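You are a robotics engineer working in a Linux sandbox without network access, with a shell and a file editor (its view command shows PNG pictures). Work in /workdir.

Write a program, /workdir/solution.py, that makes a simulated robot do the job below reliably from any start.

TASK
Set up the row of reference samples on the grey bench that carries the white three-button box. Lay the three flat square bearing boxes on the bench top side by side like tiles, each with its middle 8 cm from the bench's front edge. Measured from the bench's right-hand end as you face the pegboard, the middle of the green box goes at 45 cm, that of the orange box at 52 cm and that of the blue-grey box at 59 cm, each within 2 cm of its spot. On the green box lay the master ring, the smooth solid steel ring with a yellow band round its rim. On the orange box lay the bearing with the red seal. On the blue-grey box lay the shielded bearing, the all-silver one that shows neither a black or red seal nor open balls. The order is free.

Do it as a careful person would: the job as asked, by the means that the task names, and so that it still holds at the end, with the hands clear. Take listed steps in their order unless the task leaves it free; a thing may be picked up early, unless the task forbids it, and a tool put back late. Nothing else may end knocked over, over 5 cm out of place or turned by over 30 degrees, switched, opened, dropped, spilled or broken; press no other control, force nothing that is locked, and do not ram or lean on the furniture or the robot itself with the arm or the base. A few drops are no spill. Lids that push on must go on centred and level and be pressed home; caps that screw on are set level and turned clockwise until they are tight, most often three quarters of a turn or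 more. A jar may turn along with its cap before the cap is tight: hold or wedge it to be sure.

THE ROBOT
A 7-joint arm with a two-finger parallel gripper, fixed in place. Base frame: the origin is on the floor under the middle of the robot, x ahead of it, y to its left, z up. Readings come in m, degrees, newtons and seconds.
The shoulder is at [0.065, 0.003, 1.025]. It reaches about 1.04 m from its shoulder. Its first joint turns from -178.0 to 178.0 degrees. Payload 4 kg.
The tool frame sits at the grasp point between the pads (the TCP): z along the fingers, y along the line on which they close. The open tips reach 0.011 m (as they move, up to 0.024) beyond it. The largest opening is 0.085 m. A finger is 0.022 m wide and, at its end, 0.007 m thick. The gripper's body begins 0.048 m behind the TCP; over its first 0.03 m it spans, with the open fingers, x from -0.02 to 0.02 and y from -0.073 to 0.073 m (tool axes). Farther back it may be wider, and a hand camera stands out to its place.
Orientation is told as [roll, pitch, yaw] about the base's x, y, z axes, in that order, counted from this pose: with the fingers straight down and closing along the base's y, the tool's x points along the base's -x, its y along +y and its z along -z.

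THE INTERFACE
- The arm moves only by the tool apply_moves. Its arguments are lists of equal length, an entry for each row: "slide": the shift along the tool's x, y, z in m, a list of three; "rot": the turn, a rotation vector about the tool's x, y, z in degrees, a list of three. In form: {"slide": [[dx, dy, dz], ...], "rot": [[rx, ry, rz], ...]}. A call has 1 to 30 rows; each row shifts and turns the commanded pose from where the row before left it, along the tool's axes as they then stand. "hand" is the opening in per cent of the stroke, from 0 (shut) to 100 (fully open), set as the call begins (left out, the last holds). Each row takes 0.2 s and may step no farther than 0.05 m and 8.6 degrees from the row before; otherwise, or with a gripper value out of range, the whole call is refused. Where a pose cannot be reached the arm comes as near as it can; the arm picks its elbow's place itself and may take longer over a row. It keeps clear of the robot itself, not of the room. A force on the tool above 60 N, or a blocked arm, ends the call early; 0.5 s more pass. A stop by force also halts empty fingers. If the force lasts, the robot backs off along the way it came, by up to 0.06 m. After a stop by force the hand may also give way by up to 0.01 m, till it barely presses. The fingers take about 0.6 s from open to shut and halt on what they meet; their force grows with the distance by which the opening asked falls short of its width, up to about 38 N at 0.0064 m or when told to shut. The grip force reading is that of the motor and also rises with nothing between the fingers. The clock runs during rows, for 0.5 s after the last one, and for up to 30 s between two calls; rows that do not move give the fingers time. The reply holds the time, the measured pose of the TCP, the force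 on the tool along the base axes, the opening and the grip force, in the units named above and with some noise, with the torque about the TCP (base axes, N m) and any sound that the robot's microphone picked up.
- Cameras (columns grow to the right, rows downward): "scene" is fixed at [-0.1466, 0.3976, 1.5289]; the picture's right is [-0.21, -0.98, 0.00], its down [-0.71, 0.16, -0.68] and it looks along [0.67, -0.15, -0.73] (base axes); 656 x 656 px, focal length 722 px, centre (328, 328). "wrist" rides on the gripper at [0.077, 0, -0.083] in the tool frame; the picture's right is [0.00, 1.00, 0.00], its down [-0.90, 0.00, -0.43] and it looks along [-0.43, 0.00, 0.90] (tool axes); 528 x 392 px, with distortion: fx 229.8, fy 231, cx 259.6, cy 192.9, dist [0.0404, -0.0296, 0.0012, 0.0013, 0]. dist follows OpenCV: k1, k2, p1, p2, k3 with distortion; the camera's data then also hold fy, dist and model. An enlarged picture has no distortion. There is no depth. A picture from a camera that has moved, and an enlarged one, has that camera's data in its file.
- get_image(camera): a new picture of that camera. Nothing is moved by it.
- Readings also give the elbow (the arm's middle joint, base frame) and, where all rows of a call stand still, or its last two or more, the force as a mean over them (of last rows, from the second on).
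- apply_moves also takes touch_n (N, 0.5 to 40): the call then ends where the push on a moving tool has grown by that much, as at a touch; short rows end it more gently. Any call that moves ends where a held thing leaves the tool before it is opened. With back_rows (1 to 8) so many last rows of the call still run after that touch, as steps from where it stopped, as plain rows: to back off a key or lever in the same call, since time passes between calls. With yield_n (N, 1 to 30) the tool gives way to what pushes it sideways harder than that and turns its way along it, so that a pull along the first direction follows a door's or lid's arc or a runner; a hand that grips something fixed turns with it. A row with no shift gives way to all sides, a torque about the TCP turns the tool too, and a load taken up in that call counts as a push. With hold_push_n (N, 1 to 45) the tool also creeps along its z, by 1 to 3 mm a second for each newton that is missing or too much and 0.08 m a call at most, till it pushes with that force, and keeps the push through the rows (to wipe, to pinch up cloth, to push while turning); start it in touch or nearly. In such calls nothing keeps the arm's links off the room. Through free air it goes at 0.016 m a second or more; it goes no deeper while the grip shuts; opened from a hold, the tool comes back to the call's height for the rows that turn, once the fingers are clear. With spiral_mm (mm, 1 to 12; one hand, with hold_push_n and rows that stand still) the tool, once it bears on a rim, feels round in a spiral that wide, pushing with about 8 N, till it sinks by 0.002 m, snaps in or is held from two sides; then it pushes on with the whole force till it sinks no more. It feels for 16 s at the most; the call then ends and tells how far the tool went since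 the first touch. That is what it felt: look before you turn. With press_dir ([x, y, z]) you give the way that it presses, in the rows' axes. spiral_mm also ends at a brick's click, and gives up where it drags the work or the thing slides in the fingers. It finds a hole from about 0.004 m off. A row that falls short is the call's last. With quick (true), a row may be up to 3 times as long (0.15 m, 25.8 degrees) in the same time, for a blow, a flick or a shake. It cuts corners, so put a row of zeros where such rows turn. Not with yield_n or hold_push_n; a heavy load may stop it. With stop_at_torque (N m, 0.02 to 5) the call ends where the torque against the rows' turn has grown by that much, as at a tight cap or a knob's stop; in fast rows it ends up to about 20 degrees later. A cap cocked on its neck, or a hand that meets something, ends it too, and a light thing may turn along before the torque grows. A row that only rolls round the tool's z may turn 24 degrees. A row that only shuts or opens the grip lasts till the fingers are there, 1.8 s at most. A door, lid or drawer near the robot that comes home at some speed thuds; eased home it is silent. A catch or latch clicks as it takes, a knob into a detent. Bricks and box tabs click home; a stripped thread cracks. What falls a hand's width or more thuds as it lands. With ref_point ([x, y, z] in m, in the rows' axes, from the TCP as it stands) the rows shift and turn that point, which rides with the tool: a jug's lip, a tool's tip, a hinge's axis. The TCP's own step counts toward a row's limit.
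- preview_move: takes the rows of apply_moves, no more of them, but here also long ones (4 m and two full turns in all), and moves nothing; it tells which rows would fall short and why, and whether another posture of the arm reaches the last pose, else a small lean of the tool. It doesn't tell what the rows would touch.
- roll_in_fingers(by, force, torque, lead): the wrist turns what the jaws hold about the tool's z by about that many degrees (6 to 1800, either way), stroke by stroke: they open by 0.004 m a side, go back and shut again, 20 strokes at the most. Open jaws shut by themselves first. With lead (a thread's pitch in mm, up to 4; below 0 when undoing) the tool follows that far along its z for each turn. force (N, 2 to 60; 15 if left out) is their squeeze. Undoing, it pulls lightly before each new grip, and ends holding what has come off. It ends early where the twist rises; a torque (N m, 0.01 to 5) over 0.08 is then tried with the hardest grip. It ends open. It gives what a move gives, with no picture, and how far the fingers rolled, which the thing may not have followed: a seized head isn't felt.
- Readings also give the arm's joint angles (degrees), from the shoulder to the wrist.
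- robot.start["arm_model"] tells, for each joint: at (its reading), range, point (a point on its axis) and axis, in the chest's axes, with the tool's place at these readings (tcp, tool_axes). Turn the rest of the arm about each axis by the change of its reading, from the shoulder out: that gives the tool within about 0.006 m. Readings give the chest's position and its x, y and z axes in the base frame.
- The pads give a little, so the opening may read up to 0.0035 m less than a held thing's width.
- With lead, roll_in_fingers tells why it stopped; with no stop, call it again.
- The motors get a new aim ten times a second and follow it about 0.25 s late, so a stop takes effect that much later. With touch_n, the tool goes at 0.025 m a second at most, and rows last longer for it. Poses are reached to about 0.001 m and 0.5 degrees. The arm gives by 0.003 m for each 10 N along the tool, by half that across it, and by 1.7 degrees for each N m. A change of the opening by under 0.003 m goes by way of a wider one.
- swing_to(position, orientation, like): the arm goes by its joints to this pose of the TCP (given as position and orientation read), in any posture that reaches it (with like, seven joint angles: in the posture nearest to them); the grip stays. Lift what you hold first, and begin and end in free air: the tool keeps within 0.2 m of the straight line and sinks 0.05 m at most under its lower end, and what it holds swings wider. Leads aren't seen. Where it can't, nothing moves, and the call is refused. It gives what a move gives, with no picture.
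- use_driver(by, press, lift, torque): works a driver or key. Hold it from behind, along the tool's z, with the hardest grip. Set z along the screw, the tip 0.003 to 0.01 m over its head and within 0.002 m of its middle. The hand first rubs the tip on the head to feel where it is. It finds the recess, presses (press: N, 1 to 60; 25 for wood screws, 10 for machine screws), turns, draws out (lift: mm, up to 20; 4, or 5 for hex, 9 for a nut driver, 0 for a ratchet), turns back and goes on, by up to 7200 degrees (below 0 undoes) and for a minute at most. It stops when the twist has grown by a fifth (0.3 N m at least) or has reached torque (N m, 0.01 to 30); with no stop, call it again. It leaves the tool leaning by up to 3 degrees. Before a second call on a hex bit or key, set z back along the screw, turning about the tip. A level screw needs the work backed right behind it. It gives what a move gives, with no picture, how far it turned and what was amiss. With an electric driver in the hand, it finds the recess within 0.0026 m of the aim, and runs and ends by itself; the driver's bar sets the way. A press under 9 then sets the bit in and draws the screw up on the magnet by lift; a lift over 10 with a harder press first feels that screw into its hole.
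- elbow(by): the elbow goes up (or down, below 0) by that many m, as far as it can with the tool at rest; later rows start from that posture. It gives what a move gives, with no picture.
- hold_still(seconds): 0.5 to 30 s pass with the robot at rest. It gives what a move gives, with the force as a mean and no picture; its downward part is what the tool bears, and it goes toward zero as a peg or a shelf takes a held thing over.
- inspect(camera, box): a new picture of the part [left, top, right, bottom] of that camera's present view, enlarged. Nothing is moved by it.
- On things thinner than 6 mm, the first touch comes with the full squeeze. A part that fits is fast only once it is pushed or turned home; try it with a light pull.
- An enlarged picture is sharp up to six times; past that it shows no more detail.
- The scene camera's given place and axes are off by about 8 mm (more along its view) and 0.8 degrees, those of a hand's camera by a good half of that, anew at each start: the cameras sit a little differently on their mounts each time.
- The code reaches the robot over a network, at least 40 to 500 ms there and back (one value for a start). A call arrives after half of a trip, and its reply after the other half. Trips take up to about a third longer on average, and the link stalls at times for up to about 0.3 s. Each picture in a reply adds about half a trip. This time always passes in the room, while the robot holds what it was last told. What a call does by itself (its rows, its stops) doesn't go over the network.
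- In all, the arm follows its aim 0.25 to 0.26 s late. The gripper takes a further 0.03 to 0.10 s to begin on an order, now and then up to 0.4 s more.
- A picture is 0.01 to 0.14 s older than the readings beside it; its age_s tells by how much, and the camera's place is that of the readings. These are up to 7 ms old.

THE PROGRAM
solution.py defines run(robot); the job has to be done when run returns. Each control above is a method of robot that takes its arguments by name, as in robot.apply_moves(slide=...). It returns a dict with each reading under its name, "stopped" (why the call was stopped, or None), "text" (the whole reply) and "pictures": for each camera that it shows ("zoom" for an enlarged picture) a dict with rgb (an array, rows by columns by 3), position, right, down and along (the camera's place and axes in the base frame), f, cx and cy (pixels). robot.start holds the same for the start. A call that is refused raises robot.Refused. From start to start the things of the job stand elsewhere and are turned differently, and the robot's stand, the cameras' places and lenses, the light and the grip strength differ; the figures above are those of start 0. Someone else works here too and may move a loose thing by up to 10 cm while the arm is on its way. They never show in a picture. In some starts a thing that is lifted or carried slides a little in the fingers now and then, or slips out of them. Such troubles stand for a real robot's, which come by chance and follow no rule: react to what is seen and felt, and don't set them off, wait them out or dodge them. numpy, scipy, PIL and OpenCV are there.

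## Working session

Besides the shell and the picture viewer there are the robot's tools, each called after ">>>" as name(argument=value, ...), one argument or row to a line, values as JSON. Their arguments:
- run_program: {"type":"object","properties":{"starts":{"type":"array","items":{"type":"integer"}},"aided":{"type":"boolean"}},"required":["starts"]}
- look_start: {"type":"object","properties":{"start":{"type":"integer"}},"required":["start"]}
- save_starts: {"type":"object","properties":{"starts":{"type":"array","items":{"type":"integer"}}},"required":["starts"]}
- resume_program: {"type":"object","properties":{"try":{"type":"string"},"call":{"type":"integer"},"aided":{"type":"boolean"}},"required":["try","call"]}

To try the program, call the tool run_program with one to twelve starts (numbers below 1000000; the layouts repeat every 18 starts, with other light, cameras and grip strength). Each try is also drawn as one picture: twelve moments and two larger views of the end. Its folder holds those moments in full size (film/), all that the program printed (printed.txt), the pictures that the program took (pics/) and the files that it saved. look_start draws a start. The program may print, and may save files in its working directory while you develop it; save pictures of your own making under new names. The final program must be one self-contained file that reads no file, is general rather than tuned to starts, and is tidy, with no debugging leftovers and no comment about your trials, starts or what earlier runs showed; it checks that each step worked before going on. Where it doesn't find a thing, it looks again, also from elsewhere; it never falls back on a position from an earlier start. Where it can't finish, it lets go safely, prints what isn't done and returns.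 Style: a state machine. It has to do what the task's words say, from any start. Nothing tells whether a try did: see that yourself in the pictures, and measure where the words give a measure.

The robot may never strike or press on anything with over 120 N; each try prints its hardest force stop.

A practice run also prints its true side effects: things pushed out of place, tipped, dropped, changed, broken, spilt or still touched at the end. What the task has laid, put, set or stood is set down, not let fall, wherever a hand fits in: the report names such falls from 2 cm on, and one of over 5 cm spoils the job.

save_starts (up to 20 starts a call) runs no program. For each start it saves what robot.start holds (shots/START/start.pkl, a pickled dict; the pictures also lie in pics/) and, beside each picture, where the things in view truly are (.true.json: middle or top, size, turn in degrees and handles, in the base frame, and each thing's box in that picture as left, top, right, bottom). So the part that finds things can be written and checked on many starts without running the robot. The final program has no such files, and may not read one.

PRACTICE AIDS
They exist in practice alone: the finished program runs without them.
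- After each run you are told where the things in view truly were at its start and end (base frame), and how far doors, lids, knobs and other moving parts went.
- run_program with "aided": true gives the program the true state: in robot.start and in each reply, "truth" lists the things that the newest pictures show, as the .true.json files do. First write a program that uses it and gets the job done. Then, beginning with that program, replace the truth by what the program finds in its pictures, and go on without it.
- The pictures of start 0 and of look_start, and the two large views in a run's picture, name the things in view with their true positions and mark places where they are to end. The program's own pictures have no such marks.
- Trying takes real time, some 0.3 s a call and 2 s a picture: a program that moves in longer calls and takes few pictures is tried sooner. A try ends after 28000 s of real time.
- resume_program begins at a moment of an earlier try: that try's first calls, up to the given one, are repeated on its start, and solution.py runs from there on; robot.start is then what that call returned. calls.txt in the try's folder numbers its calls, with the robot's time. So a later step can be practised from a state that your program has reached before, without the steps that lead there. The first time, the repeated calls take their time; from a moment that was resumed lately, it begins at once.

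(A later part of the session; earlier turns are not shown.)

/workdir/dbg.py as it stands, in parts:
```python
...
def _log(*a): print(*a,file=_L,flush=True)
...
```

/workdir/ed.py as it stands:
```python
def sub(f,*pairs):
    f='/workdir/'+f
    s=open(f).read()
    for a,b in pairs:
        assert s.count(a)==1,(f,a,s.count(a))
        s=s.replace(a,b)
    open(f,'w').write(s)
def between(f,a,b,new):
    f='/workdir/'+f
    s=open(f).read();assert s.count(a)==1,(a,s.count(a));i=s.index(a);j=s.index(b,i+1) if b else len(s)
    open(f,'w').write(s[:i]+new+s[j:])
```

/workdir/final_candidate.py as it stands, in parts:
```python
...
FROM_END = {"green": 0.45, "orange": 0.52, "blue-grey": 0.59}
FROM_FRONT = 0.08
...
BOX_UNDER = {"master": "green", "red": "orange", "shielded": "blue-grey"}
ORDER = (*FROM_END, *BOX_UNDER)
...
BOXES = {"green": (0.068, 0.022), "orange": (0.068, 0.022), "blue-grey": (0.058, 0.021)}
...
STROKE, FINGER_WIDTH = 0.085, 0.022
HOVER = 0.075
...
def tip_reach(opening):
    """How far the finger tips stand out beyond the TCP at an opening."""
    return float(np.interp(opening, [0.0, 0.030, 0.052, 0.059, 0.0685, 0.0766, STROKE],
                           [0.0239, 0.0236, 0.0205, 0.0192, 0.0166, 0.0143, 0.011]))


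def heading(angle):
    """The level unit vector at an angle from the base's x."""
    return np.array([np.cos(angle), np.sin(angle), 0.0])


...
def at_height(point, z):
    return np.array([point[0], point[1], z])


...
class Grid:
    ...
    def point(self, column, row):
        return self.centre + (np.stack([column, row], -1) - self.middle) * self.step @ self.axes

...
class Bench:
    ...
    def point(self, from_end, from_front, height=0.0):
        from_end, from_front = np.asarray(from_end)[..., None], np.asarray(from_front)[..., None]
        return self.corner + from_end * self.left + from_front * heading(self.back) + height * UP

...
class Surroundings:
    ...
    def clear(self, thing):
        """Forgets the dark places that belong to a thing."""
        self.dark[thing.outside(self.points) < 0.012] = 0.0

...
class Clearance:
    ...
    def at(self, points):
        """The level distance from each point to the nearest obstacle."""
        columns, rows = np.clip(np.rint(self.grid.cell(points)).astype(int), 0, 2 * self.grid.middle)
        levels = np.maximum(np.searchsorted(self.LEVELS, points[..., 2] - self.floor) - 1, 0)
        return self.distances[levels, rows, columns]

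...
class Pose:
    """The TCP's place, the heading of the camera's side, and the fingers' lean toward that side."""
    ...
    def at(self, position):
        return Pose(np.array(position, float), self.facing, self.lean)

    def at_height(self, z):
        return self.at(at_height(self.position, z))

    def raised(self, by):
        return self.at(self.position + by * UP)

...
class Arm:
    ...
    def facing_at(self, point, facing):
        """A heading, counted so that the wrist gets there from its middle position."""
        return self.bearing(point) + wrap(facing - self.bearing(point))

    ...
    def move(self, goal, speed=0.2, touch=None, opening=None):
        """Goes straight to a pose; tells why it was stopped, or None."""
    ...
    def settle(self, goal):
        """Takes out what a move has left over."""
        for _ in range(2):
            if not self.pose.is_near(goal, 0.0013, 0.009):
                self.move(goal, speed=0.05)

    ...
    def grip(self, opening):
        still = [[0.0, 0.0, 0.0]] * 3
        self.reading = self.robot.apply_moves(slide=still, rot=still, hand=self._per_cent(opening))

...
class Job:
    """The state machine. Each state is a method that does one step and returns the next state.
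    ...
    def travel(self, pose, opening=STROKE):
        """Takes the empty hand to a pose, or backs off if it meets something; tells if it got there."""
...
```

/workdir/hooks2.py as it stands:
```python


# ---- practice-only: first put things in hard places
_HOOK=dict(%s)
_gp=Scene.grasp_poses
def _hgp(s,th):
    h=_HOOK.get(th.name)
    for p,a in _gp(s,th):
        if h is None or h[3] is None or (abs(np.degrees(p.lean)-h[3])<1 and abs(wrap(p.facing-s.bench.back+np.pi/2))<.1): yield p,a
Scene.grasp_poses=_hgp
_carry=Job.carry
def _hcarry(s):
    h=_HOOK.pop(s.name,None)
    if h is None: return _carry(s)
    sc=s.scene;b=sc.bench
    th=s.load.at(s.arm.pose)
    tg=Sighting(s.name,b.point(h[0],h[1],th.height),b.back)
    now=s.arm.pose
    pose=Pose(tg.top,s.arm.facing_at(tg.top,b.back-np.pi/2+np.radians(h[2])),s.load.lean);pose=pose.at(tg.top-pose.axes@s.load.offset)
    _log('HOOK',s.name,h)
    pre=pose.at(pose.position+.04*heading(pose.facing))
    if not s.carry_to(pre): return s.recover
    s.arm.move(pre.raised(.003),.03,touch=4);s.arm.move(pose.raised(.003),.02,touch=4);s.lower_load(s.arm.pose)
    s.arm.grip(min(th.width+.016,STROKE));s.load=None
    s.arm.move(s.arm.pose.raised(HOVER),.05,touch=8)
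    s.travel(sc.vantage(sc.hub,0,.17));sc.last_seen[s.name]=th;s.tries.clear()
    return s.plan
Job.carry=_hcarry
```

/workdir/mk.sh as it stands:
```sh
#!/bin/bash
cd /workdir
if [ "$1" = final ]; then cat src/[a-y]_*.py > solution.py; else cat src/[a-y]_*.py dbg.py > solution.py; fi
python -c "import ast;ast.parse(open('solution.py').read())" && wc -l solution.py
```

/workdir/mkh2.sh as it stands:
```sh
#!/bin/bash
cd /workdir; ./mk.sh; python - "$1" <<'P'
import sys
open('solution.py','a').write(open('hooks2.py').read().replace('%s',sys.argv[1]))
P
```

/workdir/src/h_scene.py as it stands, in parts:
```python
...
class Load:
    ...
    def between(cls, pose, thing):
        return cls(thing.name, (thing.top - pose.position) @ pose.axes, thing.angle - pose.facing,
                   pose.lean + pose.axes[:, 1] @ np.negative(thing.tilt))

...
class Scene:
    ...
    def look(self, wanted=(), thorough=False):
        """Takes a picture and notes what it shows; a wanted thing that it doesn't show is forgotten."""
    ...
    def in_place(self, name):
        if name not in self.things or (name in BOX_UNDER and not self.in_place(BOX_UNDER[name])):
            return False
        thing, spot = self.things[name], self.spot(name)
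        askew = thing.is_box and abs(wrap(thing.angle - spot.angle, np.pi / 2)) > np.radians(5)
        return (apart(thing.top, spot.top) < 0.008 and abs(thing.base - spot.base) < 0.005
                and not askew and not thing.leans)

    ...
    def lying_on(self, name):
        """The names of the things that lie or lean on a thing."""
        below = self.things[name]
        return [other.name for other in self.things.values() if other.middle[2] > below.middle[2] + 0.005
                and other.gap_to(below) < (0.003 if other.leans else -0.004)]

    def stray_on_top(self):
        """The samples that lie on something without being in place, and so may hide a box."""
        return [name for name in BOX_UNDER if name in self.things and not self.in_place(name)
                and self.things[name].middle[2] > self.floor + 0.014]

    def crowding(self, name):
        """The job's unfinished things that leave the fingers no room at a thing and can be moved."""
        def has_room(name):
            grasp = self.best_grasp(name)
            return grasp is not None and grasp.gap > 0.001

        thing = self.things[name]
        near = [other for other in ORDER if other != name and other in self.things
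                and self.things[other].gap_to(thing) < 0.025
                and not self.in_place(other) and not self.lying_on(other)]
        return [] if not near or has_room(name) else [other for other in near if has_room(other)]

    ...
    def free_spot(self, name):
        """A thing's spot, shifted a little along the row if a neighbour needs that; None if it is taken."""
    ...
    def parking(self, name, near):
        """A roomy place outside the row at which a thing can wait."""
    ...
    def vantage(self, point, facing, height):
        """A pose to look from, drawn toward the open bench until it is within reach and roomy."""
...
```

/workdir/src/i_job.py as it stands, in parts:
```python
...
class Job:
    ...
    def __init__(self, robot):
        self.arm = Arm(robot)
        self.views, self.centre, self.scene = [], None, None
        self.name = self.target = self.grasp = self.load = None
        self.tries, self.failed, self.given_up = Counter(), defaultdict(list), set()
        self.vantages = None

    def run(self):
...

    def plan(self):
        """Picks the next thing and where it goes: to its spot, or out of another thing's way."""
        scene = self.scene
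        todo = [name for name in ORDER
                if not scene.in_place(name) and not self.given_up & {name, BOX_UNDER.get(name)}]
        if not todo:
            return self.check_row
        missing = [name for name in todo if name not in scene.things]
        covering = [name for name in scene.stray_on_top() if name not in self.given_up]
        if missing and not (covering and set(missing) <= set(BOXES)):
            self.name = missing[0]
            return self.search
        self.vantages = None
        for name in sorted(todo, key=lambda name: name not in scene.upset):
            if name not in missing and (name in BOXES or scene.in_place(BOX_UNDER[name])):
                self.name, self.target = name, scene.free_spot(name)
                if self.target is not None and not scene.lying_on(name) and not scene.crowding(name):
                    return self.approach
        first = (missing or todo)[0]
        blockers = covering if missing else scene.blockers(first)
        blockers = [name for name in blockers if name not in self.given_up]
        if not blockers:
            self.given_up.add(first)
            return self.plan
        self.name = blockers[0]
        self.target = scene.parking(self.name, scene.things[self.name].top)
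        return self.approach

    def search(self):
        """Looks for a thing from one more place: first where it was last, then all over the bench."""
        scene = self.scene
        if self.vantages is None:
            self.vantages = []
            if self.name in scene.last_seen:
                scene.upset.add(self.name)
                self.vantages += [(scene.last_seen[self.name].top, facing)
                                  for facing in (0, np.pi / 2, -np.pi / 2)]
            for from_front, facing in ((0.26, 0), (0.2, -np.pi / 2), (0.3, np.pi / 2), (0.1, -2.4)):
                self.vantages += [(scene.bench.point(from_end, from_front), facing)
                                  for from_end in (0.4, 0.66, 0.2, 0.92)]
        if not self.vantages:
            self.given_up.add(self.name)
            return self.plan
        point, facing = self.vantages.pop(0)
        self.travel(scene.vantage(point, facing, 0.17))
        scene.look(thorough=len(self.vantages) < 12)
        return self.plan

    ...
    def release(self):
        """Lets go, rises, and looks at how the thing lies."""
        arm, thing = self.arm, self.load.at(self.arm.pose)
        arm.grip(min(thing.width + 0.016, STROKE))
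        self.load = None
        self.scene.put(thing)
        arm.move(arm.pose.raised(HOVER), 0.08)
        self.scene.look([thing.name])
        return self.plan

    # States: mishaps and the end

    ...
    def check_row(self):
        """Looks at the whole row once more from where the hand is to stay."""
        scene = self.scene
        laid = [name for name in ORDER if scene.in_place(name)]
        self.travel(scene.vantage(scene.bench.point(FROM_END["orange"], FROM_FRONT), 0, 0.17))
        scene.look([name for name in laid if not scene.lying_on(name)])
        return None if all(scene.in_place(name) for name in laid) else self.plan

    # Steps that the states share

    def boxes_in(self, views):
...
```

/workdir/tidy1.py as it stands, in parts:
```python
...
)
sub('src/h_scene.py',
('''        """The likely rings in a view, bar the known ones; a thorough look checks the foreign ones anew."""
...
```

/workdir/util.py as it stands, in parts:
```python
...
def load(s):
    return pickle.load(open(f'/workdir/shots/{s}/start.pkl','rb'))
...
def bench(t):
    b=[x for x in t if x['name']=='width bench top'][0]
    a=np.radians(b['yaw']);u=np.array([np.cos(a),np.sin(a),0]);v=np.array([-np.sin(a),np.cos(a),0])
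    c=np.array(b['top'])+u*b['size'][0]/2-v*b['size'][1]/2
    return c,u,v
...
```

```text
truly, at the start (base frame, m): bearing box middle [0.169, 0.524, 0.811], turned -45.0 degrees; width bench top top [0.412, 0.564, 0.8], turned -45.0 degrees; bearing box middle [0.289, 0.418, 0.811], turned -45.0 degrees; bearing box middle [0.402, 0.305, 0.81], turned -45.0 degrees; width master ring middle [0.275, 0.55, 0.808], turned -53.0 degrees; red sealed bearing middle [0.489, 0.179, 0.808], turned 44.0 degrees; shielded bearing middle [0.501, 0.411, 0.808], turned -19.0 degrees; inner ring middle [0.489, 0.179, 0.808], turned to -0.0 degrees (shut 0.0, open 360.0); width gauge start button middle [0.635, 0.232, 0.858], slid to -0.0 (shut 0.0, open 0.004); m-six by twenty-two cap screw middle [0.504, 0.325, 0.805], turned -25.0 degrees; width gauge zero button middle [0.677, 0.275, 0.858], slid to -0.0 (shut 0.0, open 0.004); inner ring middle [0.501, 0.411, 0.808], turned to -0.0 degrees (shut 0.0, open 360.0); m-six by twenty-two cap screw middle [0.581, 0.384, 0.805], turned 35.0 degrees; inner ring middle [0.416, 0.432, 0.808], turned to -0.0 degrees (shut 0.0, open 360.0); open bearing middle [0.416, 0.432, 0.808], turned -171.0 degrees; probe holder middle [0.582, 0.464, 0.82], turned 95.0 degrees
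truly, at the end (base frame, m): bearing box middle [0.403, 0.138, 0.811], turned -135.0 degrees; width bench top top [0.412, 0.564, 0.8], turned -45.0 degrees; bearing box middle [0.35, 0.188, 0.811], turned -45.0 degrees; bearing box middle [0.299, 0.24, 0.81], turned -45.0 degrees; width master ring middle [0.403, 0.138, 0.83], turned -45.0 degrees; red sealed bearing middle [0.35, 0.186, 0.83], turned 15.0 degrees; shielded bearing middle [0.299, 0.239, 0.829], turned -34.0 degrees; inner ring middle [0.35, 0.186, 0.83], turned to -0.0 degrees (shut 0.0, open 360.0); inner ring middle [0.299, 0.239, 0.829], turned to 0.0 degrees (shut 0.0, open 360.0); m-six by twenty-two cap screw middle [0.504, 0.325, 0.805], turned -25.0 degrees; inner ring middle [0.416, 0.432, 0.808], turned to -0.0 degrees (shut 0.0, open 360.0); open bearing middle [0.416, 0.432, 0.808], turned -171.0 degrees; width gauge start button middle [0.635, 0.232, 0.858], slid to -0.0 (shut 0.0, open 0.004); m-six by twenty-two cap screw middle [0.581, 0.384, 0.805], turned 35.0 degrees; black sealed bearing middle [0.356, 0.492, 0.808], turned 9.0 degrees; inner ring middle [0.356, 0.492, 0.808], turned to -0.0 degrees (shut 0.0, open 360.0)
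truly, parts that move: inner ring turns from 0 (shut) to 360 (open) degrees: -0 at the start, -0 to -0 on the way, -0 at the end; width gauge start button slides from 0 (shut) to 4 (open) mm: -0 at the start, -0 to -0 on the way, -0 at the end; width gauge zero button slides from 0 (shut) to 4 (open) mm: -0 at the start, -0 to -0 on the way, -0 at the end; inner ring turns from 0 (shut) to 360 (open) degrees: -0 at the start, -0 to -0 on the way, -0 at the end; inner ring turns from 0 (shut) to 360 (open) degrees: -0 at the start, -0 to -0 on the way, -0 at the end; inner ring turns from 0 (shut) to 360 (open) degrees: -0 at the start, -0 to -0 on the way, -0 at the end; inner ring turns from 0 (shut) to 360 (open) degrees: -0 at the start, -0 to -0 on the way, -0 at the end; inner ring turns from 0 (shut) to 360 (open) degrees: -0 at the start, -0 to -0 on the way, 0 at the end
The row of samples is set up.

start 2011: the program ran to its end; ended at 303 s after 179 calls; force stops 0; side effects: none; picture: runs/017_start2011/film.png
truly, at the start (base frame, m): bearing box middle [0.264, 0.5, 0.811], turned -45.0 degrees; width bench top top [0.447, 0.599, 0.8], turned -45.0 degrees; bearing box middle [0.384, 0.394, 0.811], turned -45.0 degrees; bearing box middle [0.497, 0.281, 0.81], turned -45.0 degrees; width master ring middle [0.391, 0.528, 0.808], turned 72.0 degrees; red sealed bearing middle [0.543, 0.208, 0.808], turned -8.0 degrees; shielded bearing middle [0.596, 0.387, 0.808], turned -19.0 degrees; probe holder middle [0.398, 0.613, 0.82], turned -20.0 degrees; black sealed bearing middle [0.451, 0.468, 0.808], turned 9.0 degrees; inner ring middle [0.451, 0.468, 0.808], turned to -0.0 degrees (shut 0.0, open 360.0); sensor bracket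 middle [0.479, 0.567, 0.821], turned 55.0 degrees; inner ring middle [0.511, 0.408, 0.808], turned to -0.0 degrees (shut 0.0, open 360.0); open bearing middle [0.511, 0.408, 0.808], turned -171.0 degrees; toe clamp middle [0.461, 0.656, 0.818], turned 35.0 degrees
truly, at the end (base frame, m): bearing box middle [0.438, 0.172, 0.811], turned -45.0 degrees; width bench top top [0.447, 0.599, 0.8], turned -45.0 degrees; bearing box middle [0.387, 0.224, 0.811], turned -45.0 degrees; bearing box middle [0.336, 0.274, 0.81], turned -46.0 degrees; width master ring middle [0.438, 0.172, 0.83], turned 117.0 degrees; red sealed bearing middle [0.387, 0.223, 0.83], turned -39.0 degrees; shielded bearing middle [0.338, 0.272, 0.829], turned -18.0 degrees; inner ring middle [0.387, 0.223, 0.83], turned to 0.0 degrees (shut 0.0, open 360.0); inner ring middle [0.338, 0.272, 0.829], turned to -0.0 degrees (shut 0.0, open 360.0); inner ring middle [0.511, 0.408, 0.808], turned to -0.0 degrees (shut 0.0, open 360.0); open bearing middle [0.511, 0.408, 0.808], turned -171.0 degrees; m-six by twenty-two cap screw middle [0.599, 0.301, 0.805], turned -25.0 degrees; black sealed bearing middle [0.451, 0.468, 0.808], turned 9.0 degrees; inner ring middle [0.451, 0.468, 0.808], turned to -0.0 degrees (shut 0.0, open 360.0); width gauge start button middle [0.67, 0.268, 0.858], slid to -0.0 (shut 0.0, open 0.004); width gauge zero button middle [0.713, 0.31, 0.858], slid to -0.0 (shut 0.0, open 0.004)
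truly, parts that move: inner ring turns from 0 (shut) to 360 (open) degrees: -0 at the start, -0 to -0 on the way, -0 at the end; inner ring turns from 0 (shut) to 360 (open) degrees: -0 at the start, -0 to -0 on the way, -0 at the end; inner ring turns from 0 (shut) to 360 (open) degrees: -0 at the start, -0 to -0 on the way, 0 at the end; inner ring turns from 0 (shut) to 360 (open) degrees: -0 at the start, -0 to -0 on the way, -0 at the end; width gauge start button slides from 0 (shut) to 4 (open) mm: -0 at the start, -0 to -0 on the way, -0 at the end; width gauge zero button slides from 0 (shut) to 4 (open) mm: -0 at the start, -0 to -0 on the way, -0 at the end; inner ring turns from 0 (shut) to 360 (open) degrees: -0 at the start, -0 to -0 on the way, -0 at the end; inner ring turns from 0 (shut) to 360 (open) degrees: 0 at the start, 0 to 0 on the way, 0 at the end
The row of samples is set up.
```

View /workdir/runs/017_start2007/film.png

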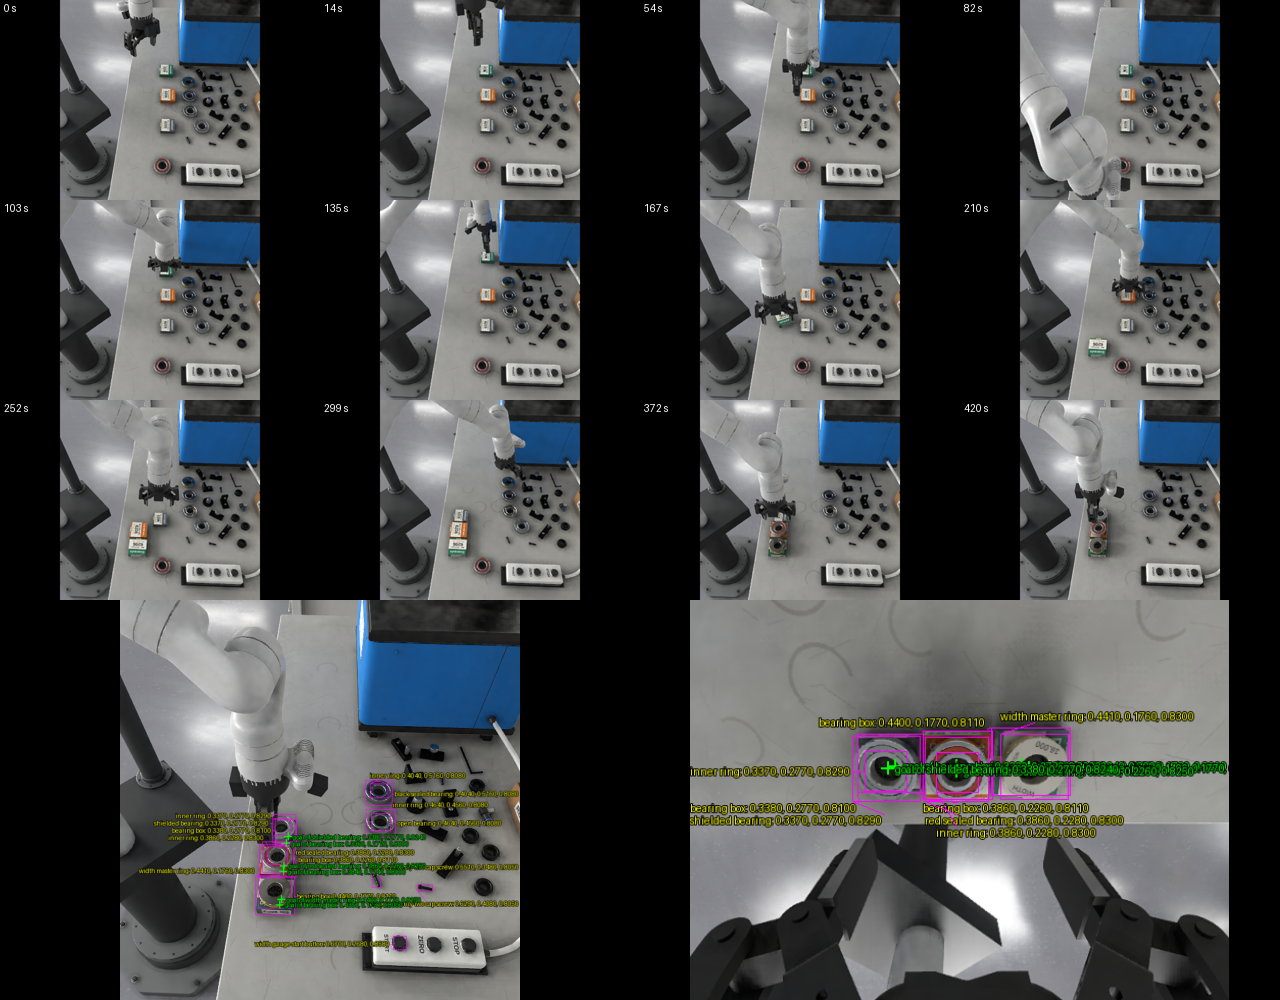

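```bash
cd /workdir && ls runs/017_start2000 runs/017_start2000/film; ls runs/017_start2000/pics | tail -4; head -5 runs/017_start2000/calls.txt | cut -c1-250; grep -c "" runs/017_start2000/calls.txt; for r in runs/017_*; do echo $r $(grep -c -i "left the tool" $r/calls.txt) $(grep -i -c "thud" $r/calls.txt); done
```

```text
runs/017_start2000:
calls.txt
film
film.png
pics
printed.txt
solution.py

runs/017_start2000/film:
00_0s.png
01_15s.png
02_55s.png
03_82s.png
04_107s.png
05_138s.png
06_172s.png
07_220s.png
08_259s.png
09_308s.png
10_382s.png
11_432s.png
241_zoom.json
241_zoom.png
242_zoom.json
242_zoom.png
1 0.2 s get_image
2 0.5 s get_image
3 7.4 s apply_moves
4 15.4 s swing_to
5 15.6 s get_image
207
runs/017_start2000 0 0
runs/017_start2001 0 0
runs/017_start2002 0 0
runs/017_start2003 0 0
runs/017_start2004 0 0
runs/017_start2005 0 0
runs/017_start2006 0 0
runs/017_start2007 0 0
runs/017_start2008 0 0
runs/017_start2009 0 0
runs/017_start2010 0 0
runs/017_start2011 0 0
```

```bash
cd /workdir && cat > events.py <<'E'
import sys,glob,json,numpy as np
for r in sorted(glob.glob('runs/%s_*'%sys.argv[1])):
    seq=[]
    for f in sorted(glob.glob(r+'/pics/*_wrist.json')):
        j=json.load(open(f)); j=j.get('camera',j) if isinstance(j.get('camera'),dict) else j
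        R,D,A=(np.array(j[k]) for k in('right','down','along'))
        x=-0.9026*D-0.4305*A; z=-0.4305*D+0.9026*A
        tcp=np.array(j['position'])-0.077*x+0.083*z
        seq.append(tcp)
    s=''
    for i,p in enumerate(seq):
        h=p[2]-0.8
        if h>0.25: c='^'
        elif h>0.14: c='v'
        elif 0.124<h<0.136: c='R'
        elif h<0.033: c='G'
        elif h<0.078: c='c'
        else: c='h'
        if c=='h' and s and s[-1] in 'hM' and np.hypot(*(p-seq[i-1])[:2])<0.006: c='M'
        s+=c
    print(r[5:],s,'grasps',s.count('G'),'lost',s.count('R'),'missed',s.count('M'))
E
python events.py 015; python events.py 017
```

```text
015_start101 ^^^^^^vvvvvvvvvvhGchhGchhGchhGcchhGcchhGcchv grasps 6 lost 0 missed 0
015_start102 ^^^^^^vvvvvvvvvvvvhGchhGchhGchhGcchhGcchhGcchv grasps 6 lost 0 missed 0
015_start103 ^^^^^^vvvhvvvvvhGchhGchhMhGchhGcchhGcchhGcchv grasps 6 lost 0 missed 1
015_start104 ^^^^^^vvvvvvvvvhGchhGchhGchhGcchhGcchhGcchv grasps 6 lost 0 missed 0
015_start105 ^^^^^^vvvvvvvvvvhGchhMhGchhGchhGcchhGcchhGcchv grasps 6 lost 0 missed 1
015_start106 ^^^^^^vvvvvvvvvvhGchhGchhGchhGcchhGcchhGcchv grasps 6 lost 0 missed 0
015_start107 vv^^^^vvvvvvvvvhGchhGchhGchhGcchhGcchhGcchv grasps 6 lost 0 missed 0
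015_start108 vv^^^^vvvvvvvvvhGchhGchhGchhGcchhGcchhGcchv grasps 6 lost 0 missed 0
015_start109 vv^^^^vvvvvvvvvvhGchhGRhGchhGchhGRhGcchhGcchhGcchv grasps 8 lost 2 missed 0
015_start110 vv^^^^vvvvvvvvvvhGchhGchhGchhGcchhGcchhGcchv grasps 6 lost 0 missed 0
017_start2000 ^^^^^^vvvvvvvvvvhMhGRhGRhGchhGchhGchhGRhGcchhGccRhGcchv grasps 9 lost 4 missed 1
017_start2001 vv^^^^vvvvvvvvvhMhGchhGchhGchhGcchhGcchhGcchv grasps 6 lost 0 missed 1
017_start2002 ^^^^^^vvvvvvvvvvhGRhGchhGRhGRhGchhGchhGcchhGcchhGcchv grasps 9 lost 3 missed 0
017_start2003 ^^^^^^vvvvvvvvvvhGchhGchhGchhGcchhGcchhGcchv grasps 6 lost 0 missed 0
017_start2004 ^^^^^^vvvvvvvvvvhGchhGchhhGRhGchhGcchhGcchhGcchv grasps 7 lost 1 missed 0
017_start2005 vv^^^^vvvvvvvvvvhGchhhGchhGchhGcchhGcchhGcchv grasps 6 lost 0 missed 0
017_start2006 ^^^^^^vvvvvvvvvhGchhGchhGchhGcchhGcchhGcchv grasps 6 lost 0 missed 0
017_start2007 ^^^^^^vvvvvvvvvvhMhGRhGchhGchhGRhGchhGcchhGcchhGcchv grasps 8 lost 2 missed 1
017_start2008 ^^^^^^vvvvvvvvvhGchhGchhGchhGcchhGcchhGcchv grasps 6 lost 0 missed 0
017_start2009 ^^^^^^vvvvvvvvvvhGchhGRhGchhMhGRhGchhGccRhGcchhGcchv grasps 8 lost 3 missed 1
017_start2010 ^^^^^^vvvvvvvvvvhGchhGchhGchhGRhGcchhGcchhGcchv grasps 7 lost 1 missed 0
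017_start2011 vv^^^^vvvvvvvvvhGchhGchhGchhGchhGcchhGcchhGcchv grasps 7 lost 0 missed 0
```

```bash
cd /workdir && cat > ev2.py <<'E'
import sys,glob,json,numpy as np
for r in sys.argv[1:]:
    print(r)
    out=[]
    for f in sorted(glob.glob('runs/'+r+'/pics/*_wrist.json')):
        j=json.load(open(f))
        R,D,A=(np.array(j[k]) for k in('right','down','along'))
        x=-0.9026*D-0.4305*A; z=-0.4305*D+0.9026*A
        p=np.array(j['position'])-0.077*x+0.083*z
        if p[2]<0.94: out.append('%s(%.0f,%.0f,%.0f)'%(f.split('/')[-1][:3],*(1000*(p-[0,0,.8]))))
    print(' '.join(out))
E
python ev2.py 017_start2011 017_start2000 017_start2002 017_start2009
```

```text
017_start2011
051(265,499,93) 057(264,499,20) 062(440,173,51) 068(439,174,95) 071(385,394,92) 077(384,393,18) 081(388,225,51) 087(388,224,94) 089(499,280,96) 094(498,281,21) 099(337,275,50) 105(338,274,96) 107(469,119,93) 115(467,120,18) 118(438,173,50) 125(439,172,94) 129(391,524,97) 134(392,527,22) 140(513,240,56) 143(441,170,56) 151(439,171,120) 154(543,206,93) 161(545,207,20) 165(459,294,54) 169(390,221,55) 176(388,223,118) 180(598,387,94) 187(598,387,21) 192(408,343,53) 197(337,273,54) 203(339,272,116)
017_start2000
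054(220,614,97) 062(219,616,92) 070(193,682,97) 074(194,683,23) 081(223,552,130) 084(195,623,93) 088(194,623,19) 094(210,585,130) 097(202,606,94) 102(202,605,20) 107(436,244,51) 113(435,245,96) 115(337,512,92) 121(336,512,19) 124(385,297,48) 130(385,297,94) 133(450,400,96) 136(450,398,22) 141(335,347,53) 146(336,346,98) 149(329,637,96) 154(330,638,23) 162(382,501,130) 165(336,569,95) 171(336,568,20) 175(507,315,57) 179(436,247,55) 186(437,244,118) 189(548,259,95) 196(550,258,20) 200(459,367,56) 203(387,296,56) 210(388,297,125) 213(547,506,97) 220(546,503,22) 226(403,420,54) 229(333,350,55) 235(335,348,119)
017_start2002
055(282,550,95) 060(283,551,21) 066(311,459,131) 069(292,527,91) 075(293,527,18) 080(507,173,47) 086(507,174,93) 089(403,446,93) 096(404,445,19) 101(404,446,130) 104(404,444,94) 110(404,444,19) 114(403,445,130) 117(402,443,91) 122(402,445,19) 126(456,226,48) 132(455,226,94) 134(517,331,97) 138(518,332,21) 143(408,274,51) 149(407,275,97) 152(412,578,97) 158(412,578,21) 163(580,243,54) 166(509,172,56) 172(507,173,119) 175(593,207,94) 181(593,209,20) 185(528,296,54) 188(458,223,54) 195(455,226,117) 198(613,439,96) 207(613,438,22) 211(477,347,54) 214(404,277,54) 222(407,277,118)
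017_start2009
054(187,506,98) 059(187,503,21) 064(404,134,55) 070(404,135,96) 073(305,401,95) 080(306,401,19) 086(350,190,130) 088(342,213,94) 094(344,213,18) 098(351,189,49) 104(349,190,94) 106(418,289,97) 113(418,289,94) 116(355,338,97) 121(352,339,22) 126(352,339,130) 129(353,338,96) 135(352,339,21) 138(300,240,53) 144(300,238,97) 147(297,536,96) 155(299,535,22) 161(475,207,56) 164(404,136,57) 171(404,134,125) 174(506,172,95) 181(507,171,19) 185(421,259,56) 188(349,189,56) 195(351,188,117) 198(517,397,93) 206(517,395,21) 211(371,308,55) 213(300,236,56) 220(299,235,118)
```

```bash
cd /workdir && sed -i 's/0.124<h<0.136/0.128<h<0.133/' events.py && python - <<'E'
from PIL import Image, ImageDraw
r='runs/017_start2011/pics/'
ids=['068','071','081','087','089','094','099','105']
im=Image.new('RGB',(4*396,2*294))
for i,k in enumerate(ids):
    t=Image.open(r+k+'_wrist.png').convert('RGB').resize((396,294)); ImageDraw.Draw(t).text((5,5),k,fill=(255,0,0)); im.paste(t,(i%4*396,i//4*294))
im.save('view/e2011.png')
E
for r in runs/00[4-7]_*; do echo -n "$(basename $r):$(grep -c 'left the tool' $r/log.txt) "; done
```

```text
004_start0: 004_start10: 004_start13: 004_start15: 004_start17: 004_start2: 004_start4: 004_start7: 005_start0:0 005_start12:0 006_start1:2 006_start10:0 006_start17:0 006_start2:0 006_start3:0 006_start4:1 006_start5:0 006_start6:0 007_start11:0 007_start13:0 007_start14:0 007_start15:0 007_start16:0 007_start7:1 007_start8:0 007_start9:0 grep: runs/004_start0/log.txt: No such file or directory
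grep: runs/004_start10/log.txt: No such file or directory
grep: runs/004_start13/log.txt: No such file or directory
grep: runs/004_start15/log.txt: No such file or directory
grep: runs/004_start17/log.txt: No such file or directory
grep: runs/004_start2/log.txt: No such file or directory
grep: runs/004_start4/log.txt: No such file or directory
grep: runs/004_start7/log.txt: No such file or directory
```

View /workdir/view/e2011.png

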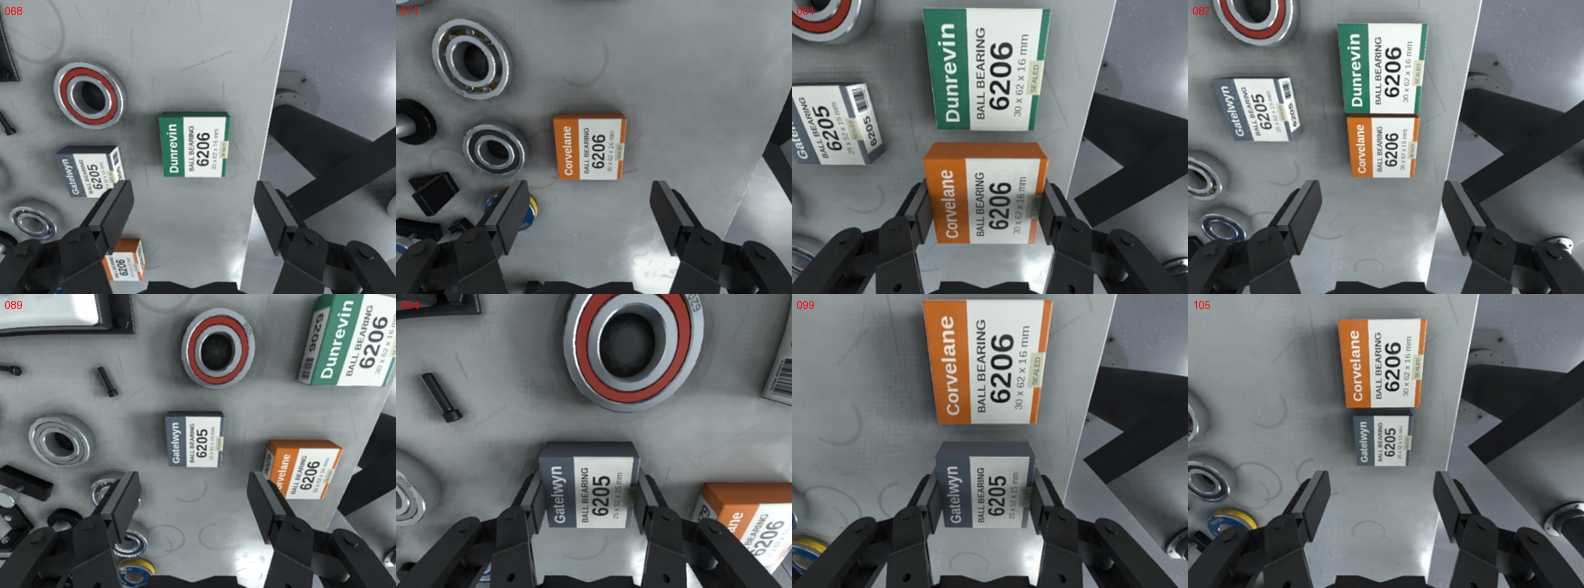

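```bash
cd /workdir && cat > hooks3.py <<'E'


# ---- practice-only: move laid things behind the scene's back
_HOOK=dict(%s)
def _shift(s,name,ds,dd):
    sc=s.scene;b=sc.bench;arm=s.arm;th=sc.things[name]
    _log('HOOK',name,ds,dd)
    p=at_height(th.top,th.base+0.002+tip_reach(th.width))
    pose=Pose(p,arm.facing_at(p,b.back-np.pi/2))
    s.travel(pose.raised(HOVER));arm.settle(pose.raised(HOVER))
    arm.move(pose,.05,touch=5);arm.settle(pose);arm.grip(0)
    up=0.03 if th.is_box else 0.022
    arm.move(pose.raised(up),.05)
    q=pose.at(p+ds*b.left+dd*heading(b.back))
    arm.move(q.raised(up),.05)
    arm.move(q.raised(sc.floor-th.base-.005),.01,touch=3)
    arm.grip(STROKE);arm.move(q.raised(HOVER),.08)
def _mk3(n,f):
    def g(s):
        h=_HOOK.pop(s.name if n=='approach' else n,None)
        if h: _shift(s,*h)
        return f(s)
    return g
Job.approach=_mk3('approach',Job.approach);Job.check_row=_mk3('check_row',Job.check_row)
E
sed 's/hooks2/hooks3/' mkh2.sh > mkh3.sh; chmod +x mkh3.sh; ./mkh3.sh "red=('orange',0.02,0.09),shielded=('master',-0.085,0.0),check_row=('green',-0.08,0.02)"
```

```text
1732 solution.py
```

>>> run_program(
  starts=[0,13],
)

```text
start 0: the program ran to its end; ended at 650 s after 356 calls; force stops 0; side effects: none; picture: runs/018_start0/film.png
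truly, at the start (base frame, m): bearing box middle [0.269, 0.495, 0.811], turned -45.0 degrees; width bench top top [0.447, 0.599, 0.8], turned -45.0 degrees; bearing box middle [0.389, 0.389, 0.811], turned -45.0 degrees; bearing box middle [0.502, 0.276, 0.81], turned -45.0 degrees; width master ring middle [0.396, 0.523, 0.808], turned 72.0 degrees; red sealed bearing middle [0.583, 0.156, 0.808], turned -17.0 degrees; shielded bearing middle [0.601, 0.382, 0.808], turned -19.0 degrees; inner ring middle [0.583, 0.156, 0.808], turned to -0.0 degrees (shut 0.0, open 360.0); width bench upper right drawer key middle [0.56, -0.063, 0.713], turned to -0.0 degrees (shut 0.0, open 90.0); width gauge start button middle [0.67, 0.268, 0.858], slid to -0.0 (shut 0.0, open 0.004); m-six by twenty-two cap screw middle [0.604, 0.296, 0.805], turned -25.0 degrees; width bench upper right drawer middle [0.642, 0.027, 0.652], slid to 0.0 (shut 0.0, open 0.3)
truly, at the end (base frame, m): bearing box middle [0.437, 0.174, 0.811], turned -45.0 degrees; width bench top top [0.447, 0.599, 0.8], turned -45.0 degrees; bearing box middle [0.385, 0.227, 0.811], turned -45.0 degrees; bearing box middle [0.337, 0.276, 0.81], turned -45.0 degrees; width master ring middle [0.496, 0.114, 0.808], turned 134.0 degrees; red sealed bearing middle [0.385, 0.226, 0.83], turned 13.0 degrees; shielded bearing middle [0.338, 0.276, 0.829], turned -33.0 degrees; inner ring middle [0.385, 0.226, 0.83], turned to -0.0 degrees (shut 0.0, open 360.0); inner ring middle [0.338, 0.276, 0.829], turned to -0.0 degrees (shut 0.0, open 360.0); open bearing middle [0.516, 0.403, 0.808], turned -171.0 degrees; inner ring middle [0.516, 0.403, 0.808], turned to -0.0 degrees (shut 0.0, open 360.0); m-six by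 twenty-two cap screw middle [0.604, 0.296, 0.805], turned -25.0 degrees; inner ring middle [0.456, 0.463, 0.808], turned to -0.0 degrees (shut 0.0, open 360.0); black sealed bearing middle [0.456, 0.463, 0.808], turned 9.0 degrees; width gauge start button middle [0.67, 0.268, 0.858], slid to -0.0 (shut 0.0, open 0.004); locating mandrel middle [0.537, 0.502, 0.817], turned -45.0 degrees
truly, parts that move: inner ring turns from 0 (shut) to 360 (open) degrees: -0 at the start, -0 to -0 on the way, -0 at the end; width bench upper right drawer key turns from 0 (shut) to 90 (open) degrees: -0 at the start, -0 to -0 on the way, -0 at the end; width gauge start button slides from 0 (shut) to 4 (open) mm: -0 at the start, -0 to -0 on the way, -0 at the end; width bench upper right drawer slides from 0 (shut) to 300 (open) mm: 0 at the start, 0 to 0 on the way, 0 at the end; inner ring turns from 0 (shut) to 360 (open) degrees: -0 at the start, -0 to -0 on the way, -0 at the end; inner ring turns from 0 (shut) to 360 (open) degrees: -0 at the start, -0 to -0 on the way, -0 at the end; inner ring turns from 0 (shut) to 360 (open) degrees: -0 at the start, -0 to -0 on the way, -0 at the end; inner ring turns from 0 (shut) to 360 (open) degrees: -0 at the start, -0 to -0 on the way, -0 at the end
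Not in place: the master sample
sea:ma sea:ma app:gr app:or app:bl app:ma app:re sea:or app:sh app:re app:or app:re che sea:ma sea:ma sea:ma sea:ma sea:ma sea:ma sea:ma sea:ma sea:ma sea:ma sea:ma sea:ma sea:ma sea:ma sea:ma sea:ma sea:ma sea:ma sea:ma sea:ma app:gr che

start 13: the program ran to its end; ended at 526 s after 313 calls; force stops 0; side effects: none; picture: runs/018_start13/film.png
truly, at the start (base frame, m): bearing box middle [0.264, 0.5, 0.811], turned -45.0 degrees; width bench top top [0.447, 0.599, 0.8], turned -45.0 degrees; bearing box middle [0.384, 0.394, 0.811], turned -45.0 degrees; bearing box middle [0.497, 0.281, 0.81], turned -45.0 degrees; width master ring middle [0.391, 0.528, 0.808], turned 72.0 degrees; red sealed bearing middle [0.543, 0.208, 0.808], turned -8.0 degrees; shielded bearing middle [0.596, 0.387, 0.808], turned -19.0 degrees; black sealed bearing middle [0.451, 0.468, 0.808], turned 9.0 degrees; inner ring middle [0.451, 0.468, 0.808], turned to -0.0 degrees (shut 0.0, open 360.0); probe holder middle [0.398, 0.613, 0.82], turned -20.0 degrees; sensor bracket middle [0.479, 0.567, 0.821], turned 55.0 degrees; inner ring middle [0.511, 0.408, 0.808], turned to -0.0 degrees (shut 0.0, open 360.0); open bearing middle [0.511, 0.408, 0.808], turned -171.0 degrees
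truly, at the end (base frame, m): bearing box middle [0.438, 0.175, 0.811], turned -45.0 degrees; width bench top top [0.447, 0.599, 0.8], turned -45.0 degrees; bearing box middle [0.386, 0.226, 0.811], turned -45.0 degrees; bearing box middle [0.336, 0.276, 0.81], turned -45.0 degrees; width master ring middle [0.499, 0.114, 0.808], turned 118.0 degrees; red sealed bearing middle [0.386, 0.226, 0.83], turned -23.0 degrees; shielded bearing middle [0.337, 0.275, 0.829], turned -18.0 degrees; inner ring middle [0.386, 0.226, 0.83], turned to -0.0 degrees (shut 0.0, open 360.0); inner ring middle [0.337, 0.275, 0.829], turned to -0.0 degrees (shut 0.0, open 360.0); inner ring middle [0.511, 0.408, 0.808], turned to -0.0 degrees (shut 0.0, open 360.0); open bearing middle [0.511, 0.408, 0.808], turned -171.0 degrees; m-six by twenty-two cap screw middle [0.599, 0.301, 0.805], turned -25.0 degrees; black sealed bearing middle [0.451, 0.468, 0.808], turned 9.0 degrees; inner ring middle [0.451, 0.468, 0.808], turned to -0.0 degrees (shut 0.0, open 360.0); width gauge start button middle [0.67, 0.268, 0.858], slid to -0.0 (shut 0.0, open 0.004); locating mandrel middle [0.532, 0.507, 0.817], turned -45.0 degrees
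truly, parts that move: inner ring turns from 0 (shut) to 360 (open) degrees: -0 at the start, -0 to -0 on the way, -0 at the end; inner ring turns from 0 (shut) to 360 (open) degrees: -0 at the start, -0 to -0 on the way, -0 at the end; inner ring turns from 0 (shut) to 360 (open) degrees: -0 at the start, -0 to -0 on the way, -0 at the end; inner ring turns from 0 (shut) to 360 (open) degrees: -0 at the start, -0 to -0 on the way, -0 at the end; inner ring turns from 0 (shut) to 360 (open) degrees: -0 at the start, -0 to -0 on the way, -0 at the end; width gauge start button slides from 0 (shut) to 4 (open) mm: -0 at the start, -0 to -0 on the way, -0 at the end; width gauge zero button slides from 0 (shut) to 4 (open) mm: -0 at the start, -0 to -0 on the way, -0 at the end; inner ring turns from 0 (shut) to 360 (open) degrees: 0 at the start, 0 to 0 on the way, 0 at the end
Not in place: the master sample
sea:ma sea:ma app:gr app:or app:bl app:ma app:re app:or app:re app:sh che sea:ma sea:ma sea:ma sea:ma sea:ma sea:ma sea:ma sea:ma sea:ma sea:ma sea:ma sea:ma sea:ma sea:ma sea:ma sea:ma sea:ma sea:ma sea:ma sea:ma app:gr che
```

```bash
cd /workdir && grep -E "HOOK|STATE (check|approach|release)|put (green|master)" runs/018_start13/log.txt | tail -22 | cut -c1-110
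```

```text
  put master s=446.4 d=82.5 h=38.0 a=0.0 q=0.19 
HOOK orange 0.02 0.09
STATE approach red red s=519.8 d=80.5 h=38.0 a=0.0 q=1.00
STATE release red 
STATE approach orange orange s=520.0 d=80.0 h=22.0 a=0.0 q=1.00
STATE release orange 
STATE approach red red s=520.0 d=80.0 h=38.0 a=0.0 q=1.00
STATE release red 
HOOK master -0.085 0.0
STATE approach shielded shielded s=590.2 d=79.7 h=37.0 a=0.0 q=1.00
STATE release shielded 
HOOK green -0.08 0.02
STATE check_row  
  put green s=365.0 d=99.7 h=36.7 a=-0.2 q=0.86 
STATE approach green green s=447.0 d=80.0 h=22.0 a=0.0 q=1.00
  put green s=366.4 d=100.5 h=37.1 a=-0.2 q=0.88 
STATE release green 
  put green s=446.8 d=80.7 h=22.6 a=0.1 q=1.00 
  put green s=446.4 d=80.9 h=22.0 a=0.1 q=0.86 
  put master s=360.6 d=81.6 h=16.0 a=0.0 q=0.22 
STATE check_row  
  put green s=446.4 d=80.3 h=22.0 a=0.0 q=0.84 
```

```bash
cd /workdir && cat > tidy3.py <<'E'
from ed import sub, between
between('src/h_scene.py','    def stray_on_top(self):','    def crowding(self','''    def stray_on_top(self):
        """The job's things that lie on something without being in place, and so may hide it."""
        return [name for name, thing in self.things.items() if name in ORDER and not self.in_place(name)
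                and thing.crest > self.floor + thing.height + 0.006 and not self.lying_on(name)]

''')
between('src/i_job.py','    def plan(self):','    def search(self','''    def plan(self):
        """Picks the next thing and where it goes: to its spot, or out of another thing's way."""
        scene, todo = self.scene, self.todo()
        if not todo:
            return self.check_row
        missing = [name for name in todo if name not in scene.things]
        covering = [name for name in scene.stray_on_top() if name not in self.given_up]
        if missing and not covering:
            self.name = missing[0]
            return self.search
        self.vantages = None
        for name in sorted(covering if missing else todo, key=lambda name: name not in scene.upset):
            if name in BOXES or scene.in_place(BOX_UNDER[name]):
                self.name, self.target = name, scene.free_spot(name)
                if self.target is not None and not scene.lying_on(name) and not scene.crowding(name):
                    return self.approach
        blockers = covering if missing else scene.blockers(todo[0])
        blockers = [name for name in blockers if name not in self.given_up]
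        if not blockers:
            self.given_up.add(todo[0])
            return self.plan
        self.name = blockers[0]
        self.target = scene.parking(self.name, scene.things[self.name].top)
        return self.approach

''')
sub('src/i_job.py',
('''        self.tries, self.failed, self.given_up = Counter(), defaultdict(list), set()
        self.vantages = None
''','''        self.tries, self.failed = Counter(), defaultdict(list)
        self.given_up, self.not_found = set(), set()
        self.sought, self.vantages = None, []
'''),
('''        self.vantages = None
        for name in sorted''','''        self.sought = None
        for name in sorted'''),
('''        if self.vantages is None:
            self.vantages = []
''','''        if self.sought != self.name:
            self.sought, self.vantages = self.name, []
'''),
('''        if not self.vantages:
            self.given_up.add(self.name)
''','''        if not self.vantages:
            self.not_found.add(self.name)
'''),
('''        """Lets go, rises, and looks at how the thing lies."""
''','''        """Lets go, rises, and looks at how the thing lies. What was given up may now be possible."""
'''),
('''        self.scene.look([thing.name])
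        return self.plan
''','''        self.scene.look([thing.name])
        self.given_up.clear()
        return self.plan
'''),
('''        return None if all(scene.in_place(name) for name in laid) else self.plan

    # Steps that the states share
''','''        return self.plan if self.todo() else None

    # Steps that the states share

    def todo(self):
        """The things that are not in place and still worth a try."""
        self.not_found -= set(self.scene.things)
        hopeless = self.given_up | self.not_found
        return [name for name in ORDER
                if not self.scene.in_place(name) and not hopeless & {name, BOX_UNDER.get(name)}]
'''),
('''        laid = [name for name in ORDER if scene.in_place(name)]
        self.travel(scene.vantage(scene.bench.point(FROM_END["orange"], FROM_FRONT), 0, 0.17))
        scene.look([name for name in laid if not scene.lying_on(name)])
''','''        self.travel(scene.vantage(scene.bench.point(FROM_END["orange"], FROM_FRONT), 0, 0.17))
        scene.look([name for name in ORDER if scene.in_place(name) and not scene.lying_on(name)])
'''),
)
E
python tidy3.py; sed -n '/def search/,/# States: moving/p' src/i_job.py
```

```text
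    def search(self):
        """Looks for a thing from one more place: first where it was last, then all over the bench."""
        scene = self.scene
        if self.sought != self.name:
            self.sought, self.vantages = self.name, []
            if self.name in scene.last_seen:
                scene.upset.add(self.name)
                self.vantages += [(scene.last_seen[self.name].top, facing)
                                  for facing in (0, np.pi / 2, -np.pi / 2)]
            for from_front, facing in ((0.26, 0), (0.2, -np.pi / 2), (0.3, np.pi / 2), (0.1, -2.4)):
                self.vantages += [(scene.bench.point(from_end, from_front), facing)
                                  for from_end in (0.4, 0.66, 0.2, 0.92)]
        if not self.vantages:
            self.not_found.add(self.name)
            return self.plan
        point, facing = self.vantages.pop(0)
        self.travel(scene.vantage(point, facing, 0.17))
        scene.look(thorough=len(self.vantages) < 12)
        return self.plan

    # States: moving one thing
```

```bash
cd /workdir && python - <<'E'
from ed import sub
sub('src/i_job.py',
('        self.sought, self.vantages = None, []\n','        self.vantages = None\n'),
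('        self.sought = None\n','        self.vantages = None\n'),
('''        if self.sought != self.name:
            self.sought, self.vantages = self.name, []
''','''        if self.vantages is None:
            self.vantages = []
'''))
E
./mkh3.sh "shielded=('master',-0.085,0.0),check_row=('green',-0.08,0.02)"
```

```text
1737 solution.py
```

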